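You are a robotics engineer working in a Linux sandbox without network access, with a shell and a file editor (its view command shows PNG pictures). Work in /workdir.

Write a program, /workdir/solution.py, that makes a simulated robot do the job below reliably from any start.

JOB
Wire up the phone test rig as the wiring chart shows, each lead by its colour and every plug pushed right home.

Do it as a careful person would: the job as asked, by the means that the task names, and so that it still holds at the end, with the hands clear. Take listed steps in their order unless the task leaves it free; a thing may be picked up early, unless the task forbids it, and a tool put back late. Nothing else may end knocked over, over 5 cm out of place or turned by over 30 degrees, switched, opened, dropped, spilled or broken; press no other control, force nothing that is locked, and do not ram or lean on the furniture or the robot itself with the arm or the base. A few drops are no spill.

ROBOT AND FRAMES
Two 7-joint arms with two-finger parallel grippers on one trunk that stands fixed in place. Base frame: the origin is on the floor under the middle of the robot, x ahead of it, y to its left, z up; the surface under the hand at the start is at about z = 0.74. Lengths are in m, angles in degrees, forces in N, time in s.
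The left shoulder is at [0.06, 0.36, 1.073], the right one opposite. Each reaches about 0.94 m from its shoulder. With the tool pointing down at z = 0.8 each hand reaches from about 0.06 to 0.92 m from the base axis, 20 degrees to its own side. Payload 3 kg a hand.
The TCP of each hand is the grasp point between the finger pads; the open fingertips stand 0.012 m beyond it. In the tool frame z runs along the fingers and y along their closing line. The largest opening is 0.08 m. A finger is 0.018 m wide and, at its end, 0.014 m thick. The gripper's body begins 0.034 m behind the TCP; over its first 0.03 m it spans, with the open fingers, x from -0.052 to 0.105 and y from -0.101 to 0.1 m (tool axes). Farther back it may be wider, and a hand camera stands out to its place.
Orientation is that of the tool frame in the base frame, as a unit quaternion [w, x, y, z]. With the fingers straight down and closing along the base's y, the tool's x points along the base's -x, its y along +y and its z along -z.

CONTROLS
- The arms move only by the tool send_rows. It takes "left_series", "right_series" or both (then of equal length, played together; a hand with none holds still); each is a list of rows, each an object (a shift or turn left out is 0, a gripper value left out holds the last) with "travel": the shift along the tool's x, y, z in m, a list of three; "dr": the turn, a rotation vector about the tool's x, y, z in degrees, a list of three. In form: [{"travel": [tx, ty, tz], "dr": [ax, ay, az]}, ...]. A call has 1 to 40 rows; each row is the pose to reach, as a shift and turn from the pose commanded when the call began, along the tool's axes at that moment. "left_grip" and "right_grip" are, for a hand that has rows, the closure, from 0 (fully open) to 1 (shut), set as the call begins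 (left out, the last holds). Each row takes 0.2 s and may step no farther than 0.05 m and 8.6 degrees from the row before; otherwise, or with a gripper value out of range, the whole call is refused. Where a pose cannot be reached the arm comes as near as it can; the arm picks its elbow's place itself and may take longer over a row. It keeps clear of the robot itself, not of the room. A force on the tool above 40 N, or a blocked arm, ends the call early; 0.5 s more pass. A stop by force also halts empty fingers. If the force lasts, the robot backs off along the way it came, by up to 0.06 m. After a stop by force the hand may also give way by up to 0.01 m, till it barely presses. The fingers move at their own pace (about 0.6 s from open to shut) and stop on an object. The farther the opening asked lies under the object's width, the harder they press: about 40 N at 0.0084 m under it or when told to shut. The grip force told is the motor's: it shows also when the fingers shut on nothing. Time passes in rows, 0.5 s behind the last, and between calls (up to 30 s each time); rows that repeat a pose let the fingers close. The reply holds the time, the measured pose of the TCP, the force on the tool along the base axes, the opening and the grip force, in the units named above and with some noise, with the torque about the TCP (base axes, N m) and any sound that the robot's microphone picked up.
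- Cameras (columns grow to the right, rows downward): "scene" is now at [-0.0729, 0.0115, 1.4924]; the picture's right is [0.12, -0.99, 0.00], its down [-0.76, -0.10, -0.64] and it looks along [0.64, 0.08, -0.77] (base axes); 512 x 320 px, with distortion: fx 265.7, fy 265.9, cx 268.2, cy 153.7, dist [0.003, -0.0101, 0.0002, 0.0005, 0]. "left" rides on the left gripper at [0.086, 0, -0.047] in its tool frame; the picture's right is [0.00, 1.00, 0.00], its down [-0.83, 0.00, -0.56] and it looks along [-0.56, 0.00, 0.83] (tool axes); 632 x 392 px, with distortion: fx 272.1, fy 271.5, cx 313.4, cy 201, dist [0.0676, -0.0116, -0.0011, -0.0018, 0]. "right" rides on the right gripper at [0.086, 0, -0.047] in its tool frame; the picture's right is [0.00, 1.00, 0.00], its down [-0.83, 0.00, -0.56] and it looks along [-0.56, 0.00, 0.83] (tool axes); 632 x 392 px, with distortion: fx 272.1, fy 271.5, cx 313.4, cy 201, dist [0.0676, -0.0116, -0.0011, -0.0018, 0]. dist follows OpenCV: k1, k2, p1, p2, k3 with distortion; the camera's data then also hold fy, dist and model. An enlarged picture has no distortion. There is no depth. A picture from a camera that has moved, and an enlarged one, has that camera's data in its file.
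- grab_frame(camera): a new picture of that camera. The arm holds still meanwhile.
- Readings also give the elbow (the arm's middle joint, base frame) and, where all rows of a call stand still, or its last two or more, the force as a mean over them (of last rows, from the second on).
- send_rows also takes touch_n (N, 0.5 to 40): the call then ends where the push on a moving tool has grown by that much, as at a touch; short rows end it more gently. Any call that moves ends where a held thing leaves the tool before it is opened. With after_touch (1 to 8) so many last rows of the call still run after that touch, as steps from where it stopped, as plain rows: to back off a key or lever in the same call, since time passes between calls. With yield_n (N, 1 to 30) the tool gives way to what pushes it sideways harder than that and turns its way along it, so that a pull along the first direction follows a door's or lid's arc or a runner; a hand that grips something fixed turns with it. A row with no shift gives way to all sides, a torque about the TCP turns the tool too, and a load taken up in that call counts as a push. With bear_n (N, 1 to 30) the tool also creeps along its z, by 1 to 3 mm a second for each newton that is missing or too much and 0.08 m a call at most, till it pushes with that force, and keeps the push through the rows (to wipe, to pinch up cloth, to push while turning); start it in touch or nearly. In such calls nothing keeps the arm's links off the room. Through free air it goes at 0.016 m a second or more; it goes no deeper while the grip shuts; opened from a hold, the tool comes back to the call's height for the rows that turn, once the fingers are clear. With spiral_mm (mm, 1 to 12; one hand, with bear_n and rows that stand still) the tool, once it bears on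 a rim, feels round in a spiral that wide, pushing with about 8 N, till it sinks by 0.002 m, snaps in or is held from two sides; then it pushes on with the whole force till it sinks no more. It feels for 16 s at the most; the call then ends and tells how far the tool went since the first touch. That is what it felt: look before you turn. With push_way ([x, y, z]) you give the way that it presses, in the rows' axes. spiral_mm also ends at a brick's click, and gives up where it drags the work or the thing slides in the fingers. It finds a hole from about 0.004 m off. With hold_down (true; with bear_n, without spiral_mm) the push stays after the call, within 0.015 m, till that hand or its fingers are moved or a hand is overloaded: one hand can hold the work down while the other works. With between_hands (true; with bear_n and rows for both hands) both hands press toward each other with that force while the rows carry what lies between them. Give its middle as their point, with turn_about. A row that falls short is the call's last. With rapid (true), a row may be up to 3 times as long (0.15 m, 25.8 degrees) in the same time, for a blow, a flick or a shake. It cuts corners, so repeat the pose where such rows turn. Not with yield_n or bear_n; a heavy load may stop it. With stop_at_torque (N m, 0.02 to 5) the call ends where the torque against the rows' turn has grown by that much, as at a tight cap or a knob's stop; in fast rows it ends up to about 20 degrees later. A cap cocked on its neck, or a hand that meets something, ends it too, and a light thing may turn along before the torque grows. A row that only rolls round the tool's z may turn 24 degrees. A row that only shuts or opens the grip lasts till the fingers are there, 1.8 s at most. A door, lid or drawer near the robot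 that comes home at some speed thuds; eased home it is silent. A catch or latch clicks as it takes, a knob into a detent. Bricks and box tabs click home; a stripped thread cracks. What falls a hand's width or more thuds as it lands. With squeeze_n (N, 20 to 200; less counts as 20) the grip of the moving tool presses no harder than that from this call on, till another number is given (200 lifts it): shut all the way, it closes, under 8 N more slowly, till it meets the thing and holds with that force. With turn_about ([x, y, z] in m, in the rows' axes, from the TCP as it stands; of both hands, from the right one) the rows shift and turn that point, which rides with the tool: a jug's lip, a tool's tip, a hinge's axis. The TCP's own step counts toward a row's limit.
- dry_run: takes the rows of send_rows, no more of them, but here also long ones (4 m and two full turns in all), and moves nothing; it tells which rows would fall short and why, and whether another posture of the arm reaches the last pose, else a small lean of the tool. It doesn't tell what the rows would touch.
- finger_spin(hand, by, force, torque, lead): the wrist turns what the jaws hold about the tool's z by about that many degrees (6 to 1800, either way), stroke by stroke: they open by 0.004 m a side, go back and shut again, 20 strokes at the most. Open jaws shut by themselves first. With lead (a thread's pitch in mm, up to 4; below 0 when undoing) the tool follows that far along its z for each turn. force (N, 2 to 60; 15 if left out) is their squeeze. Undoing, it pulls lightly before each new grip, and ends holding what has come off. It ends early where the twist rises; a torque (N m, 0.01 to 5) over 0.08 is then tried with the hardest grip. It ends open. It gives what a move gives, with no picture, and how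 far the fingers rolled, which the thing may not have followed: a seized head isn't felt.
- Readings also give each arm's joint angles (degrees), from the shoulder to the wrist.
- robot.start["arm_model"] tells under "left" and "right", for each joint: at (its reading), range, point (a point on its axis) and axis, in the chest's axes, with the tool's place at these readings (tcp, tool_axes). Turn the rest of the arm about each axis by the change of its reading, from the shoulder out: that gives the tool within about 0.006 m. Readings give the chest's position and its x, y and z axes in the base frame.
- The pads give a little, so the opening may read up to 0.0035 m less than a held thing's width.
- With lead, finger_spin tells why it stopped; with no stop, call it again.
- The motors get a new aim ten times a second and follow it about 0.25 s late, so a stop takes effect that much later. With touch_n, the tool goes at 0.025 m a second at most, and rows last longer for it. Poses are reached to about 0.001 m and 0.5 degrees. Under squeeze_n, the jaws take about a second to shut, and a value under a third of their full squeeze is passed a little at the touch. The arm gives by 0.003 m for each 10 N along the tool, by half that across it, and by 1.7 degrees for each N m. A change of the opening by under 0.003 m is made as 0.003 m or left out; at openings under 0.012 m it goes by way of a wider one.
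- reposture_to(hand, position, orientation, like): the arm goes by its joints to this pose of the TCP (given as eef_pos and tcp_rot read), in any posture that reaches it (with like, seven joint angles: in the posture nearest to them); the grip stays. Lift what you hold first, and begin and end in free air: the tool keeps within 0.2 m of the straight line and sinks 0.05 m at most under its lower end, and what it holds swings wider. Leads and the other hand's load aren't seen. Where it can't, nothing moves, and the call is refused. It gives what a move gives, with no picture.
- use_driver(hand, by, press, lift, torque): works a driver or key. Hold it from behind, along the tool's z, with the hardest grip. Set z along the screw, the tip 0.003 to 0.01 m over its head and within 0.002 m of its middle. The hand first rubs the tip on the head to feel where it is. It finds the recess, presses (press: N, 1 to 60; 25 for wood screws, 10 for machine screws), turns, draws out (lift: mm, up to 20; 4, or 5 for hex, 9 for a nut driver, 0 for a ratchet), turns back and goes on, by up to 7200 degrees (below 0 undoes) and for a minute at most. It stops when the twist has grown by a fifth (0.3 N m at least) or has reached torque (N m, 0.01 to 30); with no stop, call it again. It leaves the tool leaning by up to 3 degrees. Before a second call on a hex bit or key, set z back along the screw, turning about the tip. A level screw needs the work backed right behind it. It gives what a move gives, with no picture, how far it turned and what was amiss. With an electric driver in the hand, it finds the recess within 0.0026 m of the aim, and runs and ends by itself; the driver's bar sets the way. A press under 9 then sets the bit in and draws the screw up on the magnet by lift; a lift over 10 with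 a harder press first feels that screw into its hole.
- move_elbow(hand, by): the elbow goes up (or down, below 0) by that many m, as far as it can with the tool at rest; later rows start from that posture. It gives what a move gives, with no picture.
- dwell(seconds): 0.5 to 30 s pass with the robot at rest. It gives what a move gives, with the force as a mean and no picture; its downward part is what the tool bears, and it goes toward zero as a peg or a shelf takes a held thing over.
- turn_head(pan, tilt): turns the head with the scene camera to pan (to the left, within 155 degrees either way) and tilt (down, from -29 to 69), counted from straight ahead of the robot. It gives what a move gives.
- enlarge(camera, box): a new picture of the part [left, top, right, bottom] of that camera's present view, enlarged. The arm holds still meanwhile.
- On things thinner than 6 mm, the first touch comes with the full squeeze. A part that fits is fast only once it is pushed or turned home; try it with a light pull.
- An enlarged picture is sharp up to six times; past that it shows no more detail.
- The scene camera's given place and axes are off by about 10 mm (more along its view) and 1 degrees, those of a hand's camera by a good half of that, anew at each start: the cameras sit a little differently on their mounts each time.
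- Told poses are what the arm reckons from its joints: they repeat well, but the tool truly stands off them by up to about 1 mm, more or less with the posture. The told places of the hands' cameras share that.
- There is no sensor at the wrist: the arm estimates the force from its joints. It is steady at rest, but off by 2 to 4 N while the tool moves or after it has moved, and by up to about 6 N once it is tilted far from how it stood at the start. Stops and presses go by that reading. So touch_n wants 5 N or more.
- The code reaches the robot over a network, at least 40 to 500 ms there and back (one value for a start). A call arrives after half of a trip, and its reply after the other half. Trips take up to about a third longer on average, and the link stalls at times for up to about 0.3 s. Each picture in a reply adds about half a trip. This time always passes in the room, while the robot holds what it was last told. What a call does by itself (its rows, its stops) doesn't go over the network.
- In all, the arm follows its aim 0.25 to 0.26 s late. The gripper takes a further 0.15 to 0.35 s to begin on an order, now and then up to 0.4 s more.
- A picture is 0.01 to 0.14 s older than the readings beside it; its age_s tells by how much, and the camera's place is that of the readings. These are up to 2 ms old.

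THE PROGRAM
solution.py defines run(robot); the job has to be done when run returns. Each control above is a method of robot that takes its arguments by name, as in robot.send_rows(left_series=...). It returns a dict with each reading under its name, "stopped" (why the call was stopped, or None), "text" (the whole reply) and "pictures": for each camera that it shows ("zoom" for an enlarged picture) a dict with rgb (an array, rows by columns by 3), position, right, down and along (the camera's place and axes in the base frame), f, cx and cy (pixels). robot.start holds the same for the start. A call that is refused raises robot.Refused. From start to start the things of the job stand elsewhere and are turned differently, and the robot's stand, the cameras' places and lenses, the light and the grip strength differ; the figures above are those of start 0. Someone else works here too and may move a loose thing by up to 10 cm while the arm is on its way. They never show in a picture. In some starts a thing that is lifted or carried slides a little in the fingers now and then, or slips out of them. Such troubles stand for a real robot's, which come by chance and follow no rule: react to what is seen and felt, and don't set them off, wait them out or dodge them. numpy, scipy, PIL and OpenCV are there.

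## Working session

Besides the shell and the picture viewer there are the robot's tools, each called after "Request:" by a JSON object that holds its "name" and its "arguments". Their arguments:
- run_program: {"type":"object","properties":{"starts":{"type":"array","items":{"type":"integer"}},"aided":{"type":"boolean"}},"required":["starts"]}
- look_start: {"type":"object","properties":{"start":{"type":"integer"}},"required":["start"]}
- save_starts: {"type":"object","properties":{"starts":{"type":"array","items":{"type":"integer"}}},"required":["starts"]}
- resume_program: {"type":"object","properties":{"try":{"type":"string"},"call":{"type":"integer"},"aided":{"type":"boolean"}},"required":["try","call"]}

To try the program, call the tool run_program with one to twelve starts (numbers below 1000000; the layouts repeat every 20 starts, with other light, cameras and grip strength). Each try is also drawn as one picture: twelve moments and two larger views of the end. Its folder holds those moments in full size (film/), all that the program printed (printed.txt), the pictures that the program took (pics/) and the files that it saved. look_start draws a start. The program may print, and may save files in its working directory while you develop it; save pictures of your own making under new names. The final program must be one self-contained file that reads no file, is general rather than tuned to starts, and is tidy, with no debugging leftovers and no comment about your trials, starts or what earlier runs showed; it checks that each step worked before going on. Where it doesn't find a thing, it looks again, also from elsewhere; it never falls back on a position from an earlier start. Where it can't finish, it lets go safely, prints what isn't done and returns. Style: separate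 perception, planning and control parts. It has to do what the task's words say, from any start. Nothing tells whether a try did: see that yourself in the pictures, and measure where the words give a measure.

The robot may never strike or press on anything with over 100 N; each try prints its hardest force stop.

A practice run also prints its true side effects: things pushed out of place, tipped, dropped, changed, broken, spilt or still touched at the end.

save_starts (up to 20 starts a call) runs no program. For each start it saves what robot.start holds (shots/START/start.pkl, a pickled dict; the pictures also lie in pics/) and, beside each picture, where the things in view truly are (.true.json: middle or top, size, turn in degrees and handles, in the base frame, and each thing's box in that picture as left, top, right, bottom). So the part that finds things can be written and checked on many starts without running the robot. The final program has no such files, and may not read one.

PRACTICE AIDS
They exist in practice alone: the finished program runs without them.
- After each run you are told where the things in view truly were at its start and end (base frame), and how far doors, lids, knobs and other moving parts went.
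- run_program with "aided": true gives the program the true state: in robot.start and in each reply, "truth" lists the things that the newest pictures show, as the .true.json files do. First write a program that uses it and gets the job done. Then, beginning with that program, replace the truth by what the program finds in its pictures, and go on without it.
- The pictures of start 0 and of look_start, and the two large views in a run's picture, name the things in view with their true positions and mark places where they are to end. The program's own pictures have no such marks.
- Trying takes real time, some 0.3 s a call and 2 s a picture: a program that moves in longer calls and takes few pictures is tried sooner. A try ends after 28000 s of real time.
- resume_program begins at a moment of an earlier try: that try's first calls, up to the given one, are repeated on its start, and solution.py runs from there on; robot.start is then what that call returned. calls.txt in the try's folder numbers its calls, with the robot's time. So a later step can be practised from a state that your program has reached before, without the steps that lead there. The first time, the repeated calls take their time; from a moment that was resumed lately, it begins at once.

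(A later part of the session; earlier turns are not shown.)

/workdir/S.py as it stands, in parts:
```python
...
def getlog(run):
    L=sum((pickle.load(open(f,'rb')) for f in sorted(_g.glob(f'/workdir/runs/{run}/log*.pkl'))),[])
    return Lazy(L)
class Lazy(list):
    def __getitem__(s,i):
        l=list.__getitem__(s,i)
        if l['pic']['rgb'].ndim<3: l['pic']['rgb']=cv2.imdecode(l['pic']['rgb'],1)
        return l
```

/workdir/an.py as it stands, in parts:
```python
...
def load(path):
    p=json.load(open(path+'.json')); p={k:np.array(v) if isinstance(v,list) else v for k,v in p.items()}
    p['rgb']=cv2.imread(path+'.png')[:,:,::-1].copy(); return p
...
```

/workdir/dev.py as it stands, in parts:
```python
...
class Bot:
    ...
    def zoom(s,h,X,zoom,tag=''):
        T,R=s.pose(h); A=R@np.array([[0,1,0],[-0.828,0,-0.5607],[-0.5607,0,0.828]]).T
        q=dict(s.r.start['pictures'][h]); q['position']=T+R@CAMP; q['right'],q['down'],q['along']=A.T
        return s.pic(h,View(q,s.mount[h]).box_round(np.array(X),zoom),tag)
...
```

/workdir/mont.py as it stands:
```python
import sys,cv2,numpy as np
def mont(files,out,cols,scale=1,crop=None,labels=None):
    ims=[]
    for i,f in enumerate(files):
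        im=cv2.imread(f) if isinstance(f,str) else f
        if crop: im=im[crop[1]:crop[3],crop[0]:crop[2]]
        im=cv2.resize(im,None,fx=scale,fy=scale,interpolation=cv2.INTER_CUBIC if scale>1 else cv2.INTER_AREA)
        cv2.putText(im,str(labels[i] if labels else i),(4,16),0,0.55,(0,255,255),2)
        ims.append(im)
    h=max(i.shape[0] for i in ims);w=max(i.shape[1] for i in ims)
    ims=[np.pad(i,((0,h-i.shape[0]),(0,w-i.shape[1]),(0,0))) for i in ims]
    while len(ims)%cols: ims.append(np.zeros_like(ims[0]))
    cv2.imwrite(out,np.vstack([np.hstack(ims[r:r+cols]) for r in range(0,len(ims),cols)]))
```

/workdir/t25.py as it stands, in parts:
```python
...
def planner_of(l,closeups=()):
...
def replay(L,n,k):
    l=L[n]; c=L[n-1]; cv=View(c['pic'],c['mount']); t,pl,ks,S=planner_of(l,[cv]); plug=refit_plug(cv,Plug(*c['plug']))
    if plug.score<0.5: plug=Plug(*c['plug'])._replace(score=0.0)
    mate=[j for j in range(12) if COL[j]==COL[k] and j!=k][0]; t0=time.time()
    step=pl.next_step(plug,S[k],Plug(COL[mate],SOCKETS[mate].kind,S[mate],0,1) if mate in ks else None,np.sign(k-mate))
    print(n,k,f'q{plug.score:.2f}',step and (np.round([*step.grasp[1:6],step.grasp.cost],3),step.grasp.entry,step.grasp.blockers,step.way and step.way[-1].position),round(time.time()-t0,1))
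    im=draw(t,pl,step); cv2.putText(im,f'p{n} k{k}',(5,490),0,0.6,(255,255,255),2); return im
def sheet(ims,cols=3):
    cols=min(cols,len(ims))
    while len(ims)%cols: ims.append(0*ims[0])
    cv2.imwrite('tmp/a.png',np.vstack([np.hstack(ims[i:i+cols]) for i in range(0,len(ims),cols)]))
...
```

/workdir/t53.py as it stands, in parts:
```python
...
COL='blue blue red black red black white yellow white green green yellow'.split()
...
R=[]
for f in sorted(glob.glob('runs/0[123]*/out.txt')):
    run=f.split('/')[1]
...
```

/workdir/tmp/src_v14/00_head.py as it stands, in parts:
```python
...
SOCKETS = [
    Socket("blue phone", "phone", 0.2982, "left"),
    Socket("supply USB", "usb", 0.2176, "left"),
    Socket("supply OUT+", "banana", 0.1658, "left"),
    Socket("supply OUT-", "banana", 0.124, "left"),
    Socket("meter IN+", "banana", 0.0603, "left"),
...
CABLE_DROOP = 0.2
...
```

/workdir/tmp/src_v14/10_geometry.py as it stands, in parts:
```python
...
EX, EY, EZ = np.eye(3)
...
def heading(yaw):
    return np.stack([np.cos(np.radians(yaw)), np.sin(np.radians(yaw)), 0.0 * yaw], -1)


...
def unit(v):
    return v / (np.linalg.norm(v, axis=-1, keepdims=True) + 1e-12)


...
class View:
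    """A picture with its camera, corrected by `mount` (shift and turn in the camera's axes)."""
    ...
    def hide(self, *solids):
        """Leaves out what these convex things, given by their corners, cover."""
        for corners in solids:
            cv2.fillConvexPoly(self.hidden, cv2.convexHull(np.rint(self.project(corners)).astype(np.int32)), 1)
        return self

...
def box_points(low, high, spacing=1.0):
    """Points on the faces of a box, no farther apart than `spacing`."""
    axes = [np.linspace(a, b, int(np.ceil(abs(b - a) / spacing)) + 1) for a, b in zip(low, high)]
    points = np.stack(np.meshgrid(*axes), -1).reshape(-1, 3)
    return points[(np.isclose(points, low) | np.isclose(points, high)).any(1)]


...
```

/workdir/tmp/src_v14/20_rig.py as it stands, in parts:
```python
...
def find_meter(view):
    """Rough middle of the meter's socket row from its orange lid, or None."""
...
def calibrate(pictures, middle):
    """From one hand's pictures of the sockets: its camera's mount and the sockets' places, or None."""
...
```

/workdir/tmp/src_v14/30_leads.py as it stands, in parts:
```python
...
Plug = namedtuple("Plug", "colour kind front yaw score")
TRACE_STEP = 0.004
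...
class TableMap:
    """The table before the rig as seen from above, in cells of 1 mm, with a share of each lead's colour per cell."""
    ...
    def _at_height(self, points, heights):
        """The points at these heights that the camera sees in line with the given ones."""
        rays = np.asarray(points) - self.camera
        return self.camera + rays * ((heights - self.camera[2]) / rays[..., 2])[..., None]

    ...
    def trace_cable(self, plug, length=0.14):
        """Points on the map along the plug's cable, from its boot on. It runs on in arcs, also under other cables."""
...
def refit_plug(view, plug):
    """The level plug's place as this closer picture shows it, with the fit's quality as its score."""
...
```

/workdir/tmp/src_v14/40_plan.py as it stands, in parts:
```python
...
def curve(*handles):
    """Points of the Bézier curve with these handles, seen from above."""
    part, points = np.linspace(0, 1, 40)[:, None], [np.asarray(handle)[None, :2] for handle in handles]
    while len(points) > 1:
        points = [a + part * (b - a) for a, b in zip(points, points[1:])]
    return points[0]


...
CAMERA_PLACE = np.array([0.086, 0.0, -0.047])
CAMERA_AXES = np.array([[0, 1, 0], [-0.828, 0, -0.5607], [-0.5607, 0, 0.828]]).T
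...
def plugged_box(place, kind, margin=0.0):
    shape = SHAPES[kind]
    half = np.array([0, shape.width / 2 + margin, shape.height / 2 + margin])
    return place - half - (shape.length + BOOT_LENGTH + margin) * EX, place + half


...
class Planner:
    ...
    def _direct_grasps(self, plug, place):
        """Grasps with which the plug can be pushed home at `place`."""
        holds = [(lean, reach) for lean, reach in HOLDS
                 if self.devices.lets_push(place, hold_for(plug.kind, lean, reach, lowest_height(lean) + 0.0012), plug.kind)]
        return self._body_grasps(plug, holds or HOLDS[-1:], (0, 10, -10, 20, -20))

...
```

View /workdir/tmp/b.png

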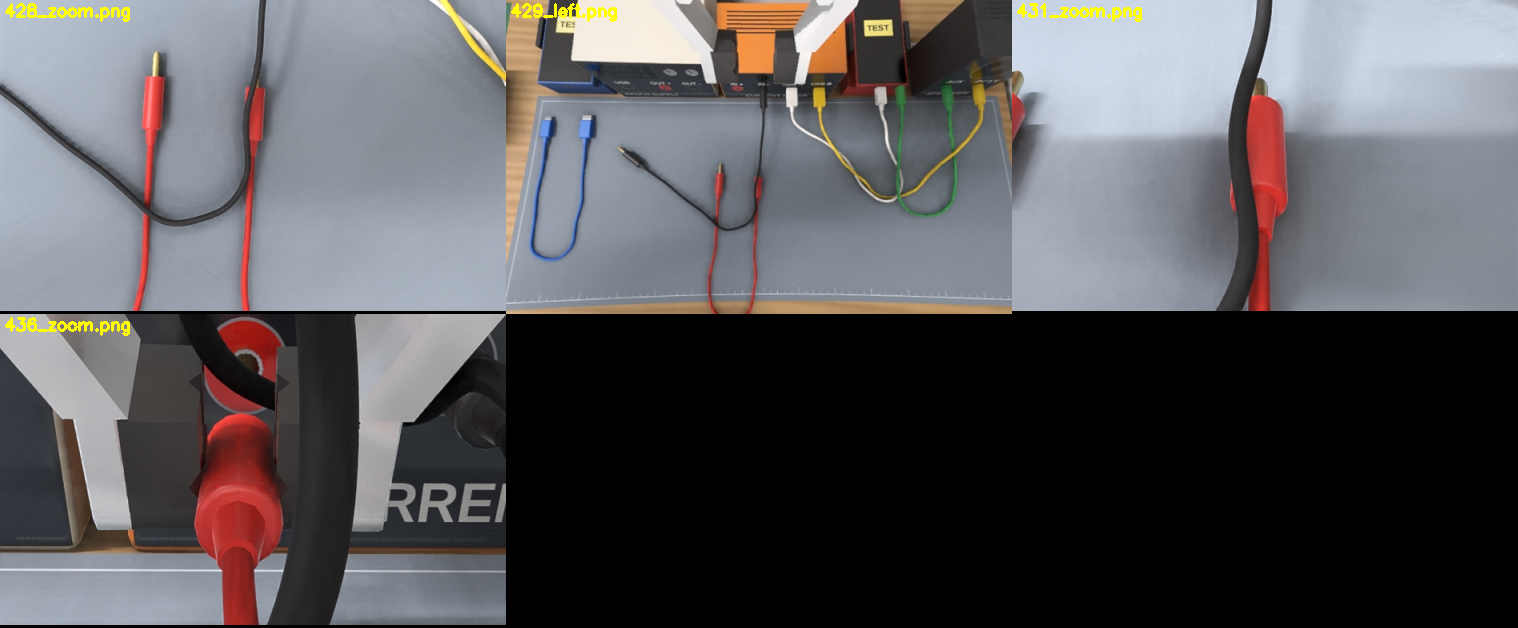

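```bash
cd /workdir && ls runs/041_start104/pics | grep png | sed -n 4,32p | tr '\n' ' '; cat t25.py; cat t34.py | head -20
```

```text
003_scene.png 004_zoom.png 009_zoom.png 011_zoom.png 014_zoom.png 016_zoom.png 018_zoom.png 023_right.png 024_zoom.png 025_zoom.png 026_zoom.png 027_zoom.png 029_zoom.png 030_zoom.png 037_zoom.png 039_zoom.png 042_zoom.png 044_zoom.png 046_zoom.png 050_left.png 051_zoom.png 052_zoom.png 053_zoom.png 054_zoom.png 055_zoom.png 057_zoom.png 061_right.png 062_zoom.png 063_zoom.png # replay the planner on logged close looks: t25.py RUN:p,k:p,k ...   (p = the table view of the close look)
from S import *
import sys
COL='blue blue red black red black white yellow white green green yellow'.split()
st=pickle.load(open('shots/0/start.pkl','rb'))
def planner_of(l,closeups=()):
    S=l['sockets']; meter=S.mean(0)-np.mean([s.offset for s in SOCKETS])*EY
    v=View(l['pic'],l['mount']); ks=l.get('ins') or []
    v.hide(*[Pose(*l['pose']).place(box_points(*b)) for b in finger_boxes(l['gap'],0.002)],*[box_points(*plugged_box(S[j],SOCKETS[j].kind,0.002)) for j in ks])
    t=TableMap(v,meter,closeups)
    K=Kinematics(st,l['cam']); j0=l['joints'] if 'joints' in l else K.follow(K.rest,K.forward(K.rest)[0].path_to([Pose(*l['pose'])]))[0]
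    bulky=sum((l.get('bulky') or {}).values(),[])
    ob=Obstacles(device_boxes(S)+bulky+[standing_box(a,b,b[2]) for a,b in [plugged_box(S[j],SOCKETS[j].kind) for j in ks]])
    return t,Planner(t,Obstacles(device_boxes(S)),ob,lambda g:K.best_posture(j0,g),[Plug(COL[j],SOCKETS[j].kind,S[j],0,1) for j in ks],[]),ks,S
def draw(t,pl,step,centre=None):
    Z=2; im=cv2.resize(np.ascontiguousarray(t.rgb[:,:,::-1]),None,fx=Z,fy=Z,interpolation=cv2.INTER_CUBIC); px=lambda p:tuple(int(a*Z+Z/2) for a in t.cells(p)[::-1])
    for p in pl.hanging: cv2.circle(im,px(p),1,(255,0,255),-1)
    if step:
        g=step.grasp
        for pose,o,col in [(g.pose,g.opening,(0,255,255))]+([(step.way[-1],g.opening,(255,255,0))] if step.way else [])+([(g.pose.shifted(g.entry),0,(0,128,255))] if g.entry is not None else []):
            for b in finger_boxes(o):
                q=pose.place(box_points(*b)); q=q[q[:,2]<np.median(q[:,2])]; cv2.polylines(im,[cv2.convexHull(np.array([px(p) for p in q]))],True,col,1)
    return im[:250*Z,(330-125)*Z:(330+125)*Z]
def replay(L,n,k):
    l=L[n]; c=L[n-1]; cv=View(c['pic'],c['mount']); t,pl,ks,S=planner_of(l,[cv]); plug=refit_plug(cv,Plug(*c['plug']))
    if plug.score<0.5: plug=Plug(*c['plug'])._replace(score=0.0)
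    mate=[j for j in range(12) if COL[j]==COL[k] and j!=k][0]; t0=time.time()
    step=pl.next_step(plug,S[k],Plug(COL[mate],SOCKETS[mate].kind,S[mate],0,1) if mate in ks else None,np.sign(k-mate))
    print(n,k,f'q{plug.score:.2f}',step and (np.round([*step.grasp[1:6],step.grasp.cost],3),step.grasp.entry,step.grasp.blockers,step.way and step.way[-1].position),round(time.time()-t0,1))
    im=draw(t,pl,step); cv2.putText(im,f'p{n} k{k}',(5,490),0,0.6,(255,255,255),2); return im
def sheet(ims,cols=3):
    cols=min(cols,len(ims))
    while len(ims)%cols: ims.append(0*ims[0])
    cv2.imwrite('tmp/a.png',np.vstack([np.hstack(ims[i:i+cols]) for i in range(0,len(ims),cols)]))
if __name__=='__main__':
    ims=[]
    for a in sys.argv[1:]:
        run,*items=a.split(':'); L=getlog(run)
        for it in items: ims.append(replay(L,*map(int,it.split(','))))
    sheet(ims)
# final close-ups of the yellow USB plug and the two green plugs, from the pictures of final-build runs
import sys, glob, json, cv2, numpy as np
rows=[]
for run in sys.argv[1:]:
    zs=sorted(glob.glob(run+'/pics/*_zoom.json'), key=lambda f:int(f.split('/')[-1].split('_')[0]))[-12:]
    ys=[json.load(open(z))['position'][1] for z in zs]
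    right=zs[:6] if ys[0]<ys[6] else zs[6:]
    ims=[]
    for n,k in ((1,7),(3,9),(4,10)):
        im=cv2.imread(right[n][:-4]+'png'); h,w=im.shape[:2]
        im=cv2.resize(np.ascontiguousarray(im[:,w//2-h//3:w//2+h//3]),(150,225),interpolation=cv2.INTER_AREA); cv2.putText(im,f'{run.split("start")[-1]}:{k}',(3,218),0,0.5,(0,255,255),1); ims.append(im)
    rows.append(np.hstack(ims))
while len(rows)%3: rows.append(0*rows[0])
cv2.imwrite('tmp/b.png',np.vstack([np.hstack(rows[i:i+3]) for i in range(0,len(rows),3)]))
```

```bash
cd /workdir && cat > fin.py <<'E'
# helpers for replaying final-build runs
from t25 import *
import os,glob
def cal(run,side):
    f=f'tmp/cal_{run}_{side}.pkl'
    if not os.path.exists(f):
        P=sorted(glob.glob(f'runs/{run}/pics/*.json'),key=lambda f:int(f.split('/')[-1].split('_')[0])); i=[n for n,p in enumerate(P) if p.endswith(side+'.json')][1]
        meter=find_meter(View(load(f'runs/{run}/pics/003_scene')))
        pickle.dump(calibrate([load(p[:-5]) for p in P[i-5:i]],meter),open(f,'wb'))
    return pickle.load(open(f,'rb'))
def entry(run,side,name,ins=(),gap=0.02):
    mount,S=cal(run,side); p=load(f'runs/{run}/pics/{name}'); R=np.array([p['right'],p['down'],p['along']]).T@CAMERA_AXES.T; R=Rotation.from_matrix(R).as_matrix()
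    return dict(cam=side,pic=p,mount=mount,sockets=S,ins=list(ins),gap=gap,pose=(np.array(p['position'])-R@CAMERA_PLACE,R))
E
cat > t57.py <<'E'
from fin import *
run='041_start104'; ins=[5,6,7,8,9,10,11]
c=entry(run,'left','428_zoom',ins); l=entry(run,'left','429_left',ins); c['plug']=('red','banana',np.array([0.527,0.0434,0.7454]),-2.,0.8)
im=replay([c,l],1,4)
t,pl,ks,S=planner_of(l,[View(c['pic'],c['mount'])])
crop=lambda a:cv2.cvtColor(cv2.resize((a*255).astype(np.uint8),None,fx=2,fy=2)[:500,410:910],cv2.COLOR_GRAY2BGR)
plug=refit_plug(View(c['pic'],c['mount']),Plug(*c['plug']))
for g in pl._direct_grasps(plug,S[4])[:6]: print(np.round([*g[1:6],g.cost],3),g.entry,g.blockers)
sheet([im,crop(t.shares['black']),crop(pl.lying['black']*0.7+pl.cables*0.3)])
E
python3 t57.py
```

```text
1 4 q0.73 (array([ -3.357,  16.   ,   0.018,   0.011,   0.02 , 114.8  ]), None, {'black'}, None) 1.0
[ -3.357  16.      0.018   0.011   0.02  114.8  ] None {'black'}
[  6.643  16.      0.018   0.011   0.023 122.8  ] None {'black'}
[-13.357  16.      0.018   0.011   0.023 116.8  ] None {'black'}
[ 16.643  16.      0.018   0.011   0.026 136.8  ] None {'black'}
[-23.357  16.      0.018   0.011   0.026 126.8  ] None {'black'}
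[ -3.357  20.      0.02    0.011   0.02  116.   ] None {'black'}
```

View /workdir/tmp/a.png

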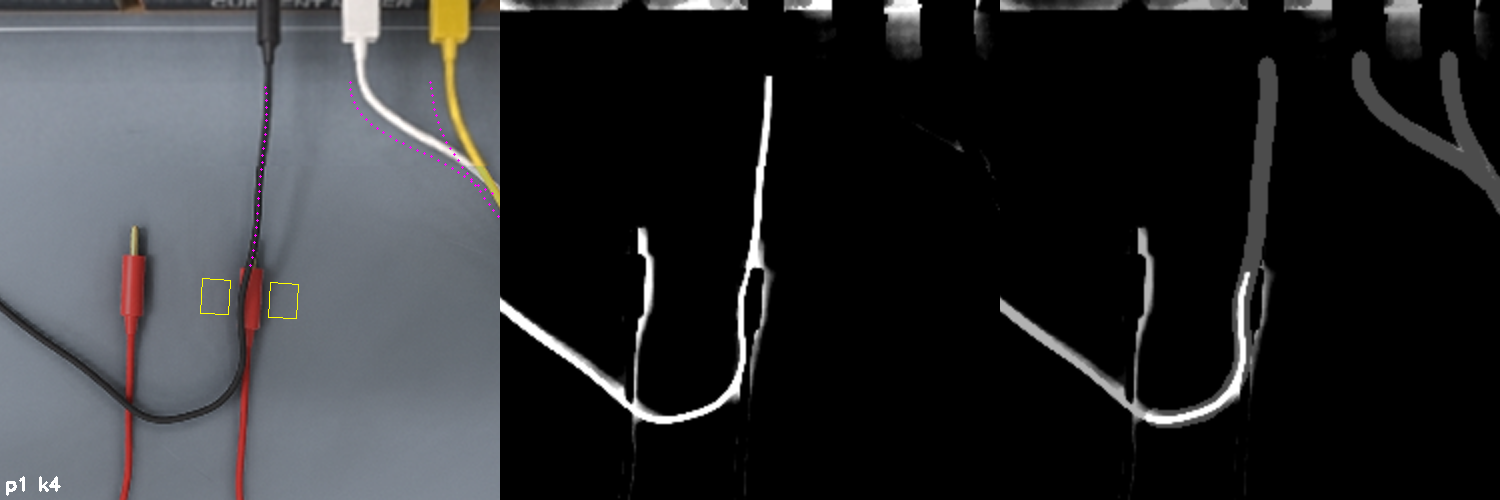

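```bash
cd /workdir && cat > t58.py <<'E'
import re,glob,numpy as np
R=[]
for f in sorted(glob.glob('runs/0[1234]*/out.txt')):
    run=f.split('/')[1]
    if int(run[:3])<19 or int(run[:3]) in(22,25,35,36): continue
    cur=None;n=0
    for l in open(f):
        m=re.search(r'^(\d+)s c(\d+) p(\d+) +(\S+)',l)
        if not m: continue
        if m[4]=='STEP':
            n+=1; g=[float(x) for x in re.findall(r'\((-?[\d.]+)\)',l)]; cur=None
            if g and n<24: cur=dict(run=run,p=int(m[3]),k=int(re.search(r'k=(\d+)',l)[1]),shift='shift=None' not in l,g=g,bl=re.search(r'bl=(set\(\)|\{.*?\})',l)[1],sw='entry=[' in l,out=''); R.append(cur)
        elif cur and m[4]=='MISHAP': cur['out']+=l.split('what=the')[1].strip()[-22:]+';'
        elif cur and m[4]=='hooked': cur['out']+='^'
        elif cur and m[4]=='>>' and 'pop' in l: cur['out']+='POP'
print(len(R))
for name,sel in (('direct free',lambda r:not r['shift'] and r['bl']=='set()' and not r['sw']),('direct sweep',lambda r:not r['shift'] and r['bl']=='set()' and r['sw']),('direct blocked',lambda r:not r['shift'] and r['bl']!='set()'),
   ('body shift',lambda r:r['shift'] and r['g'][3]>0.005),('near cable',lambda r:r['shift'] and r['g'][3]<0.005 and r['g'][2]<=0.065),('far cable',lambda r:r['shift'] and r['g'][3]<0.005 and r['g'][2]>0.065 and not r['sw']),('far cable sweep',lambda r:r['shift'] and r['g'][3]<0.005 and r['g'][2]>0.065 and r['sw'])):
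    X=[r for r in R if sel(r)]; print(name,len(X),'trouble',sum(bool(r['out']) for r in X))
for r in R:
    if r['bl']!='set()' and not r['shift']: print(r['run'],f"{r['p']},{r['k']}",r['g'][5],r['bl'],r['sw'],r['out'])
E
python3 t58.py
```

```text
1141
direct free 783 trouble 22
direct sweep 94 trouble 11
direct blocked 22 trouble 0
body shift 71 trouble 12
near cable 93 trouble 16
far cable 49 trouble 9
far cable sweep 29 trouble 20
019_start23 109,9 119.2 {'black', 'white'} False 
019_start25 37,1 83.2 {'black'} False 
019_start27 37,2 51.2 {'black'} False 
019_start33 62,9 97.238 {'yellow'} True 
020_start29 131,11 56.4 {'white'} False 
020_start39 129,11 70.4 {'white'} False 
020_start44 71,11 70.4 {'white', 'green'} False 
026_start73 61,7 79.8 {'black'} True 
026_start78 130,11 85.124 {'black'} True 
028_start130 69,10 158.4 {'yellow'} False 
030_start15 33,11 64.4 {'white'} False 
030_start7 33,11 62.4 {'white'} False 
037_start60 108,7 54.4 {'black'} False 
037_start73 75,7 78.2 {'black'} True 
038_start84 77,11 59.808 {'green'} False 
038_start84 157,2 139.554 {'black'} False 
038_start92 46,5 58.4 {'red'} False 
039_start90 67,6 56.8 {'red'} False 
040_start150 70,6 64.8 {'red'} False 
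040_start18 140,11 68.4 {'white'} False 
040_start7 46,2 55.2 {'black'} False 
040_start7 130,7 52.8 {'white'} False 
```

```bash
cd /workdir && cat > t59.py <<'E'
# traces of half plugged leads, for the leg model
from t25 import *
R=pickle.load(open('tmp/mates.pkl','rb')); U=[]
for r in R[::-1]:
    s=np.r_[r['socket'],0]; r['v']=np.r_[np.array(r['plug'])-s,np.array(r['mate'])-s]*[1000,1000,1,1000,1000,1]
    if glob_ok:=_g.glob(f"runs/{r['run']}/log*.pkl"):
        if not any(abs(r['v']-u['v']).max()<8 for u in U): U.append(r)
out=[]
for run in dict.fromkeys(r['run'] for r in U):
    L=getlog(run)
    for r in [r for r in U if r['run']==run]:
        side=SOCKETS[r['k']].hand
        n=next(i for i in range(r['p']+1,len(L)) if list.__getitem__(L,i)['tag']=='table_view' and list.__getitem__(L,i)['cam']==side)
        l=L[n]; S=l['sockets']; meter=S.mean(0)-np.mean([s.offset for s in SOCKETS])*EY; k=r['k']
        t=TableMap(View(l['pic'],l['mount']).hide(box_points(*plugged_box(S[k],SOCKETS[k].kind,0.002))),meter)
        path=t.trace_cable(Plug(COL[k],SOCKETS[k].kind,S[k],0,1),0.36)
        r['trace']=t._at_height(path,np.maximum(S[k,2]-CABLE_DROOP*TRACE_STEP*np.arange(len(path)),0.744))[:,:2]; out.append(r)
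pickle.dump(out,open('tmp/legs.pkl','wb')); print(len(out),np.percentile([len(r['trace']) for r in out],[10,25,50,75]))
E
sed -i 's/^from t25 import \*/from t25 import *\nimport glob as _g/' t59.py; sed -i "s/runs\/0\[123\]\*/runs\/0[1234]*/" t53.py; python3 t53.py | head -1; time python3 t59.py
```

```text
512
190 [90. 90. 90. 90.]
real	1m15.270s
user	0m40.695s
sys	0m3.918s
```

```bash
cd /workdir && cat > t60.py <<'E'
from S import *
R=[r for r in pickle.load(open('tmp/legs.pkl','rb')) if np.linalg.norm(r['trace'][-1]-r['after'][:2])<0.06]
print(len(R))
def old(r):
    boot=r['socket']-[0.037,0]; return curve(boot,boot-[0.07,0],np.array(r['plug'][:2])-0.175*heading(r['plug'][2])[:2])
def show(R,models):
    ims=[]
    for r in R:
        im=np.full((240,260,3),255,np.uint8); mid=(r['socket'][1]+r['mate'][1])/2
        px=lambda p:np.rint(np.c_[130-(np.atleast_2d(p)[:,1]-mid)*750,5+(r['socket'][0]-np.atleast_2d(p)[:,0])*750]).astype(np.int32)
        for p,c in((r['plug'],(200,200,200)),(r['mate'],(150,150,150)),(r['after'],(0,0,0))):
            cv2.polylines(im,[px([p[:2],np.array(p[:2])-0.035*heading(p[2])[:2]])],False,c,4)
        cv2.polylines(im,[px(r['trace'])],False,(0,0,0),2)
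        for m,c in zip(models,((0,0,255),(0,160,0))): cv2.polylines(im,[px(m(r))],False,c,1,cv2.LINE_AA)
        cv2.putText(im,f"L{int(r['run'].split('start')[1])%20} k{r['k']}",(3,232),0,0.45,(255,0,0),1); im[-1]=im[:,-1]=0; ims.append(im)
    cv2.imwrite('tmp/a.png',np.vstack([np.hstack(ims[i:i+6]) for i in range(0,len(ims),6)]))
R.sort(key=lambda r:r['v'][1])
if __name__=='__main__': show([R[i] for i in np.linspace(0,len(R)-1,24).astype(int)],[old])
E
python3 t60.py
```

```text
188
```

View /workdir/tmp/a.png

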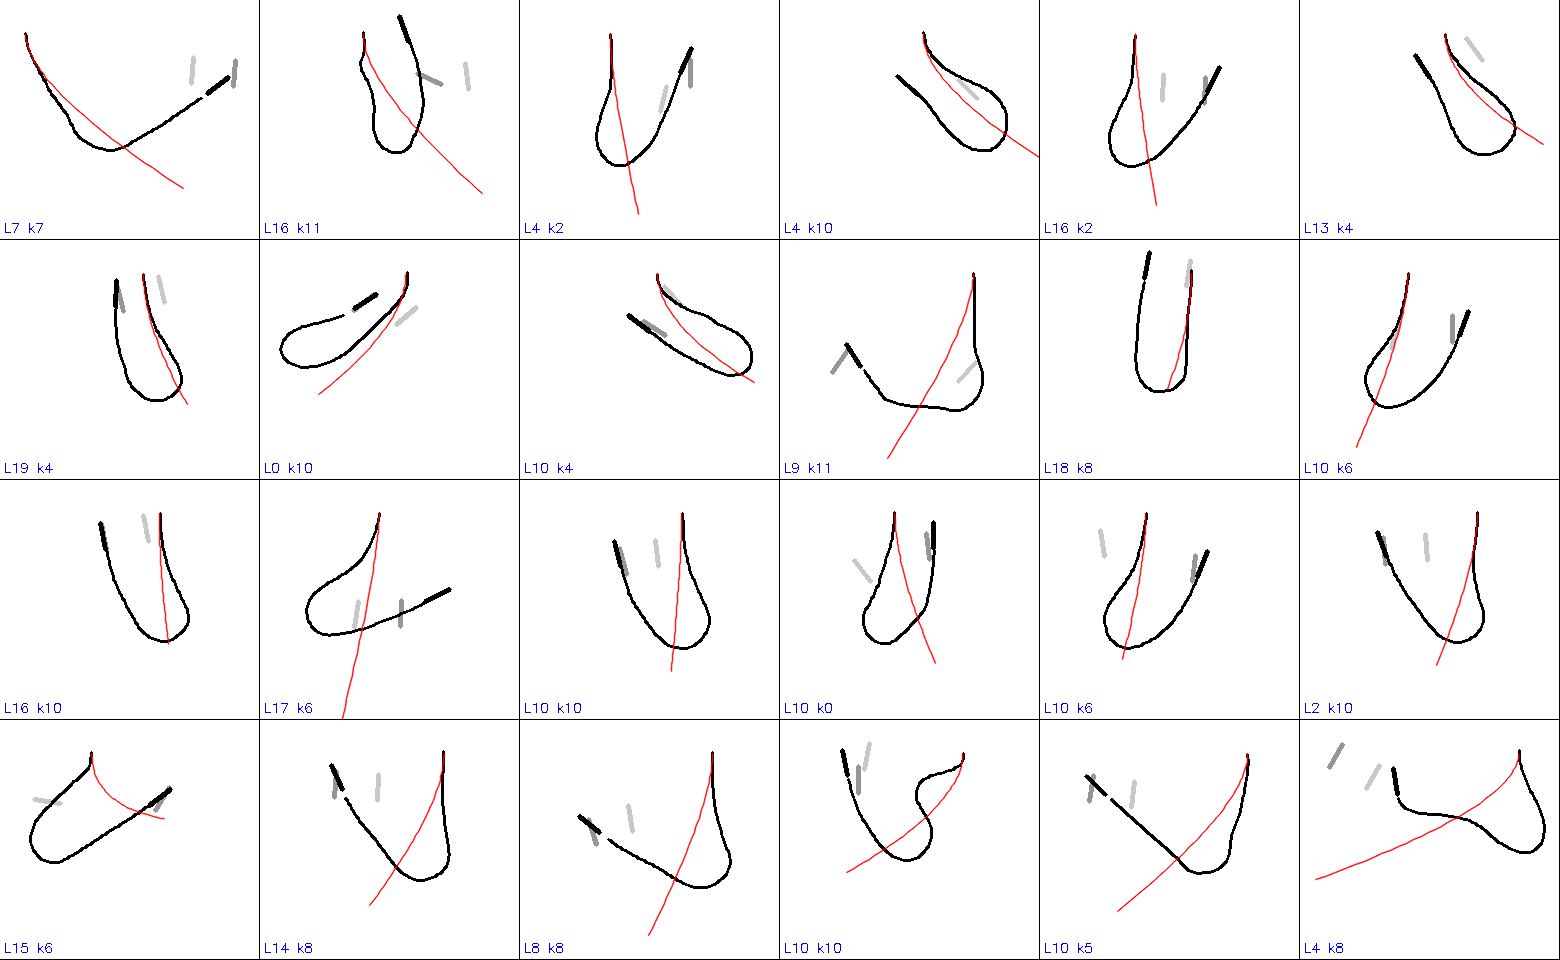

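```bash
cd /workdir && cat > t61.py <<'E'
from t60 import *
from scipy.spatial.distance import cdist
def hairpin(r,p):
    a,b,stiff,bow1,bow2,piv,far=p
    boot=r['socket']-[0.037,0]; front=np.array(r['plug'][:2]); h=heading(r['plug'][2])[:2]
    pivot=np.array(r['mate'][:2])-piv*heading(r['mate'][2])[:2]
    hm=heading(r['mate'][2])[:2]; g=pivot-front; hh=h+hm
    side=np.sign(hh[0]*g[1]-hh[1]*g[0])
    u=unit(pivot-boot); d=min(np.linalg.norm(pivot-boot),far); n=side*np.array([-u[1],u[0]])
    x=np.clip((d*d+a*a-b*b)/(2*d),-0.9*a,0.9*a); apex=boot+x*u+np.sqrt(a*a-x*x)*n
    w=unit(unit(apex-boot)+unit(apex-boot-d*u)); s=side*np.array([-w[1],w[0]])
    return np.vstack([curve(boot,boot-[stiff,0],apex+bow1*s,apex),curve(apex,apex-bow2*s,pivot)])
def err(c,r):
    c=ndimage.zoom(c,(3,1),order=1); D=cdist(r['trace'][:80:2],c); return D.min(1)
p0=np.array([0.16,0.185,0.05,0.06,0.05,0.02,0.25])
f=least_squares(lambda p:np.concatenate([np.r_[err(c:=hairpin(r,p),r),cdist(c[:70:3],r['trace']).min(1)] for r in R]),p0,loss='soft_l1',f_scale=0.008,x_scale=0.01,diff_step=1e-3,max_nfev=25)
print(f.x)
for name,m in(('old',old),('new',lambda r:hairpin(r,f.x))):
    E=np.array([err(m(r),r)[:18].max() for r in R]); print(name,np.percentile(E,[25,50,75,90,97])*1000)
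show([R[i] for i in np.linspace(0,len(R)-1,24).astype(int)],[old,lambda r:hairpin(r,f.x)])
E
time python3 t61.py
```

```text
188
[ 0.1725  0.0975  0.114   0.0893 -0.0006  0.0759  0.111 ]
old [22.2011 36.5523 48.8487 65.0892 79.4698]
new [ 5.4718 11.8042 20.7991 44.345  61.9997]
real	0m22.094s
user	0m17.319s
sys	0m0.173s
```

View /workdir/tmp/a.png

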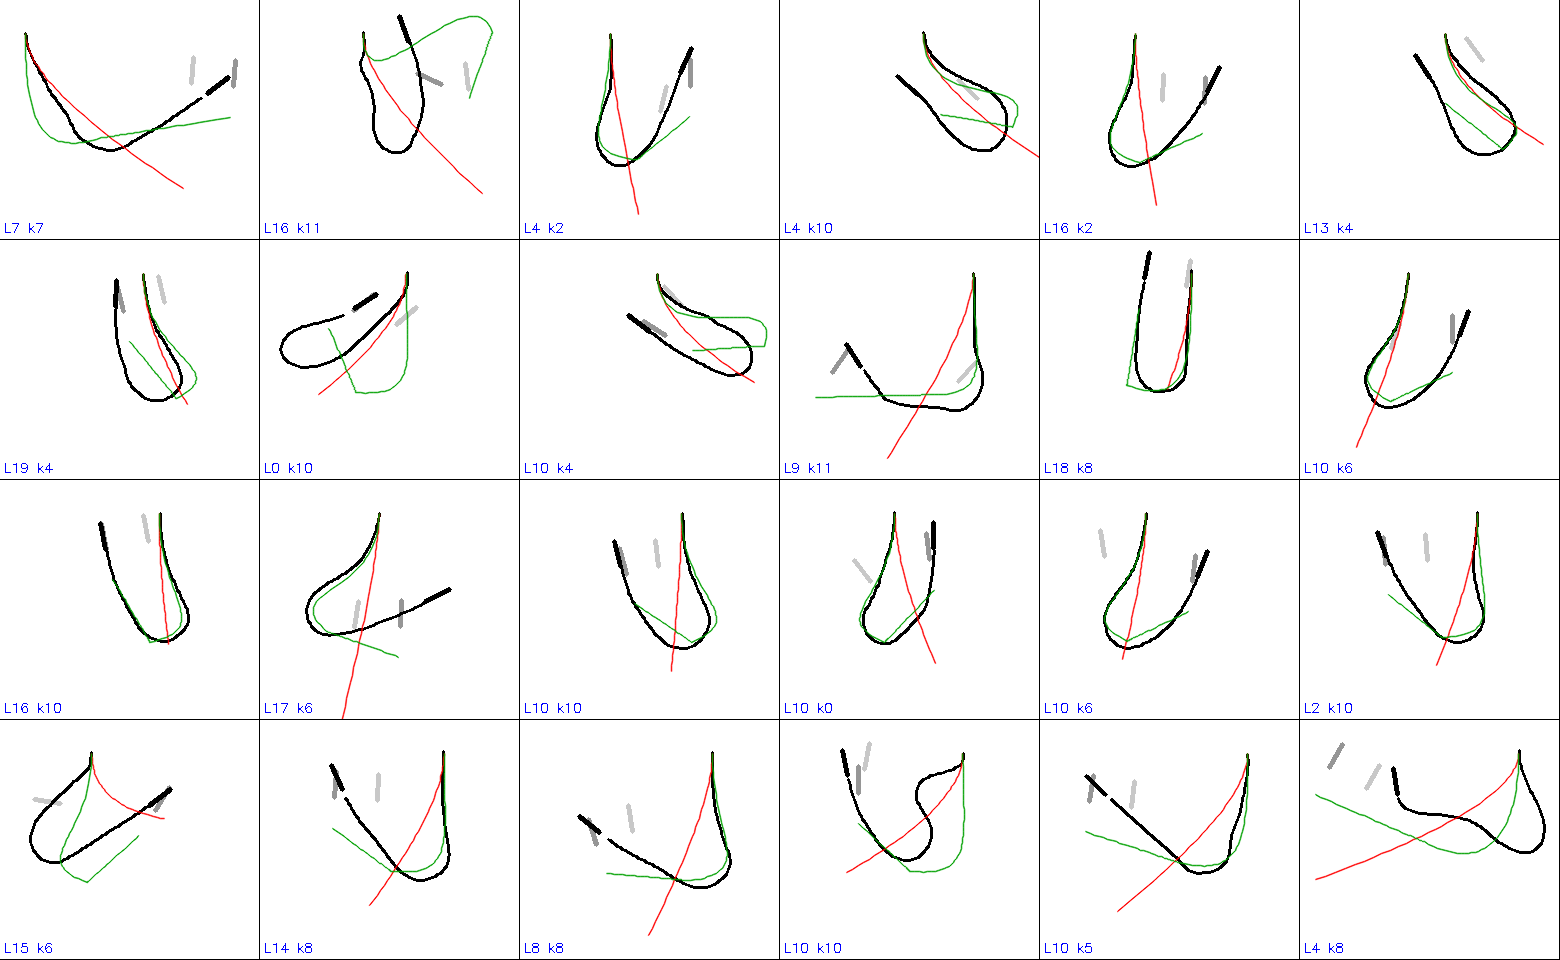

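```bash
cd /workdir && cat > t62.py <<'E'
from t60 import *
from scipy.spatial.distance import cdist
LINK=0.0175; N=22
def sim(r,p):
    stiff,heavy,lift,width,total,eps=p
    plug,mate=r['plug'],r['mate']; h=heading(plug[2])[:2]; hm=heading(mate[2])[:2]
    b0=np.array(plug[:2])-0.037*h; b1=r['socket']-[0.037,0]; g=np.array(mate[:2])-0.037*hm-b0; hh=h+hm
    side=np.sign(hh[0]*g[1]-hh[1]*g[0])
    s=LINK*np.arange(N); rest=np.exp(-((s-0.175)/width)**2); rest*=-side*total/rest.sum()
    D=np.eye(N)-np.eye(N,k=-1); T=np.tril(np.ones((N,N))); k=np.full(N,stiff); k[0]*=2; k[-1]*=10
    def relax(th,base,yaw,goal,w,it):
        for _ in range(it):
            links=LINK*np.exp(1j*th); off=complex(*base)+T@links-goal; J=T*(1j*links); W=w/np.maximum(abs(off),eps)
            bend=D@th-rest; bend[0]-=np.radians(yaw+180)
            th=th-np.linalg.solve((J.conj().T*W@J).real+D.T*k@D,(J.conj().T@(W*off)).real+D.T@(k*bend))
        return th,complex(*base)+T@(LINK*np.exp(1j*th))
    th=np.radians(plug[2]+180)+np.cumsum(rest)
    goal=complex(*mate[:2])-(0.002+s[::-1])*complex(*hm); w=np.zeros(N); w[-3:]=20
    th,pts=relax(th,b0,plug[2],goal,w,8)
    w=np.clip(s/lift,0,1)**2; w[-2:]=heavy
    for t in np.linspace(0,1,9)[1:]:
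        th,pts=relax(th,b0+t*(b1-b0),plug[2]*(1-t),pts,w,4)
    return np.vstack([b1,np.c_[pts.real,pts.imag]])
def err(c,r):
    c=ndimage.zoom(c,(8,1),order=1); return cdist(r['trace'][:80:2],c).min(1)
p0=np.array([0.1,3,0.08,0.04,3.14,0.003])
if __name__=='__main__':
  f=least_squares(lambda p:np.concatenate([np.r_[err(c:=sim(r,p0*np.exp(p)),r),3*(c[-1]-r['after'][:2])] for r in R]),np.zeros(6),loss='soft_l1',f_scale=0.008,max_nfev=12)
  p=p0*np.exp(f.x); print(p)
  E=np.array([err(sim(r,p),r)[:18].max() for r in R]); print(np.percentile(E,[25,50,75,90,97])*1000)
  E=np.array([np.linalg.norm(sim(r,p)[-1]-r['after'][:2]) for r in R]); print('mate',np.percentile(E,[25,50,75,90,97])*1000)
  E=np.array([np.linalg.norm(np.array(r['mate'][:2])-r['after'][:2]) for r in R]); print('moved',np.percentile(E,[25,50,75,90,97])*1000)
  show([R[i] for i in np.linspace(0,len(R)-1,24).astype(int)],[old,lambda r:sim(r,p)])
E
time OMP_NUM_THREADS=1 python3 t62.py
```

```text
188
[2.2594 5.1178 0.3136 0.0587 4.5662 0.0014]
[ 4.2135  6.821  15.2783 32.4084 51.8504]
mate [ 2.2098  6.234  14.9608 26.8375 54.4365]
moved [ 2.2956  7.808  21.1881 37.4865 67.8813]
real	0m58.794s
user	0m50.687s
sys	0m0.108s
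```

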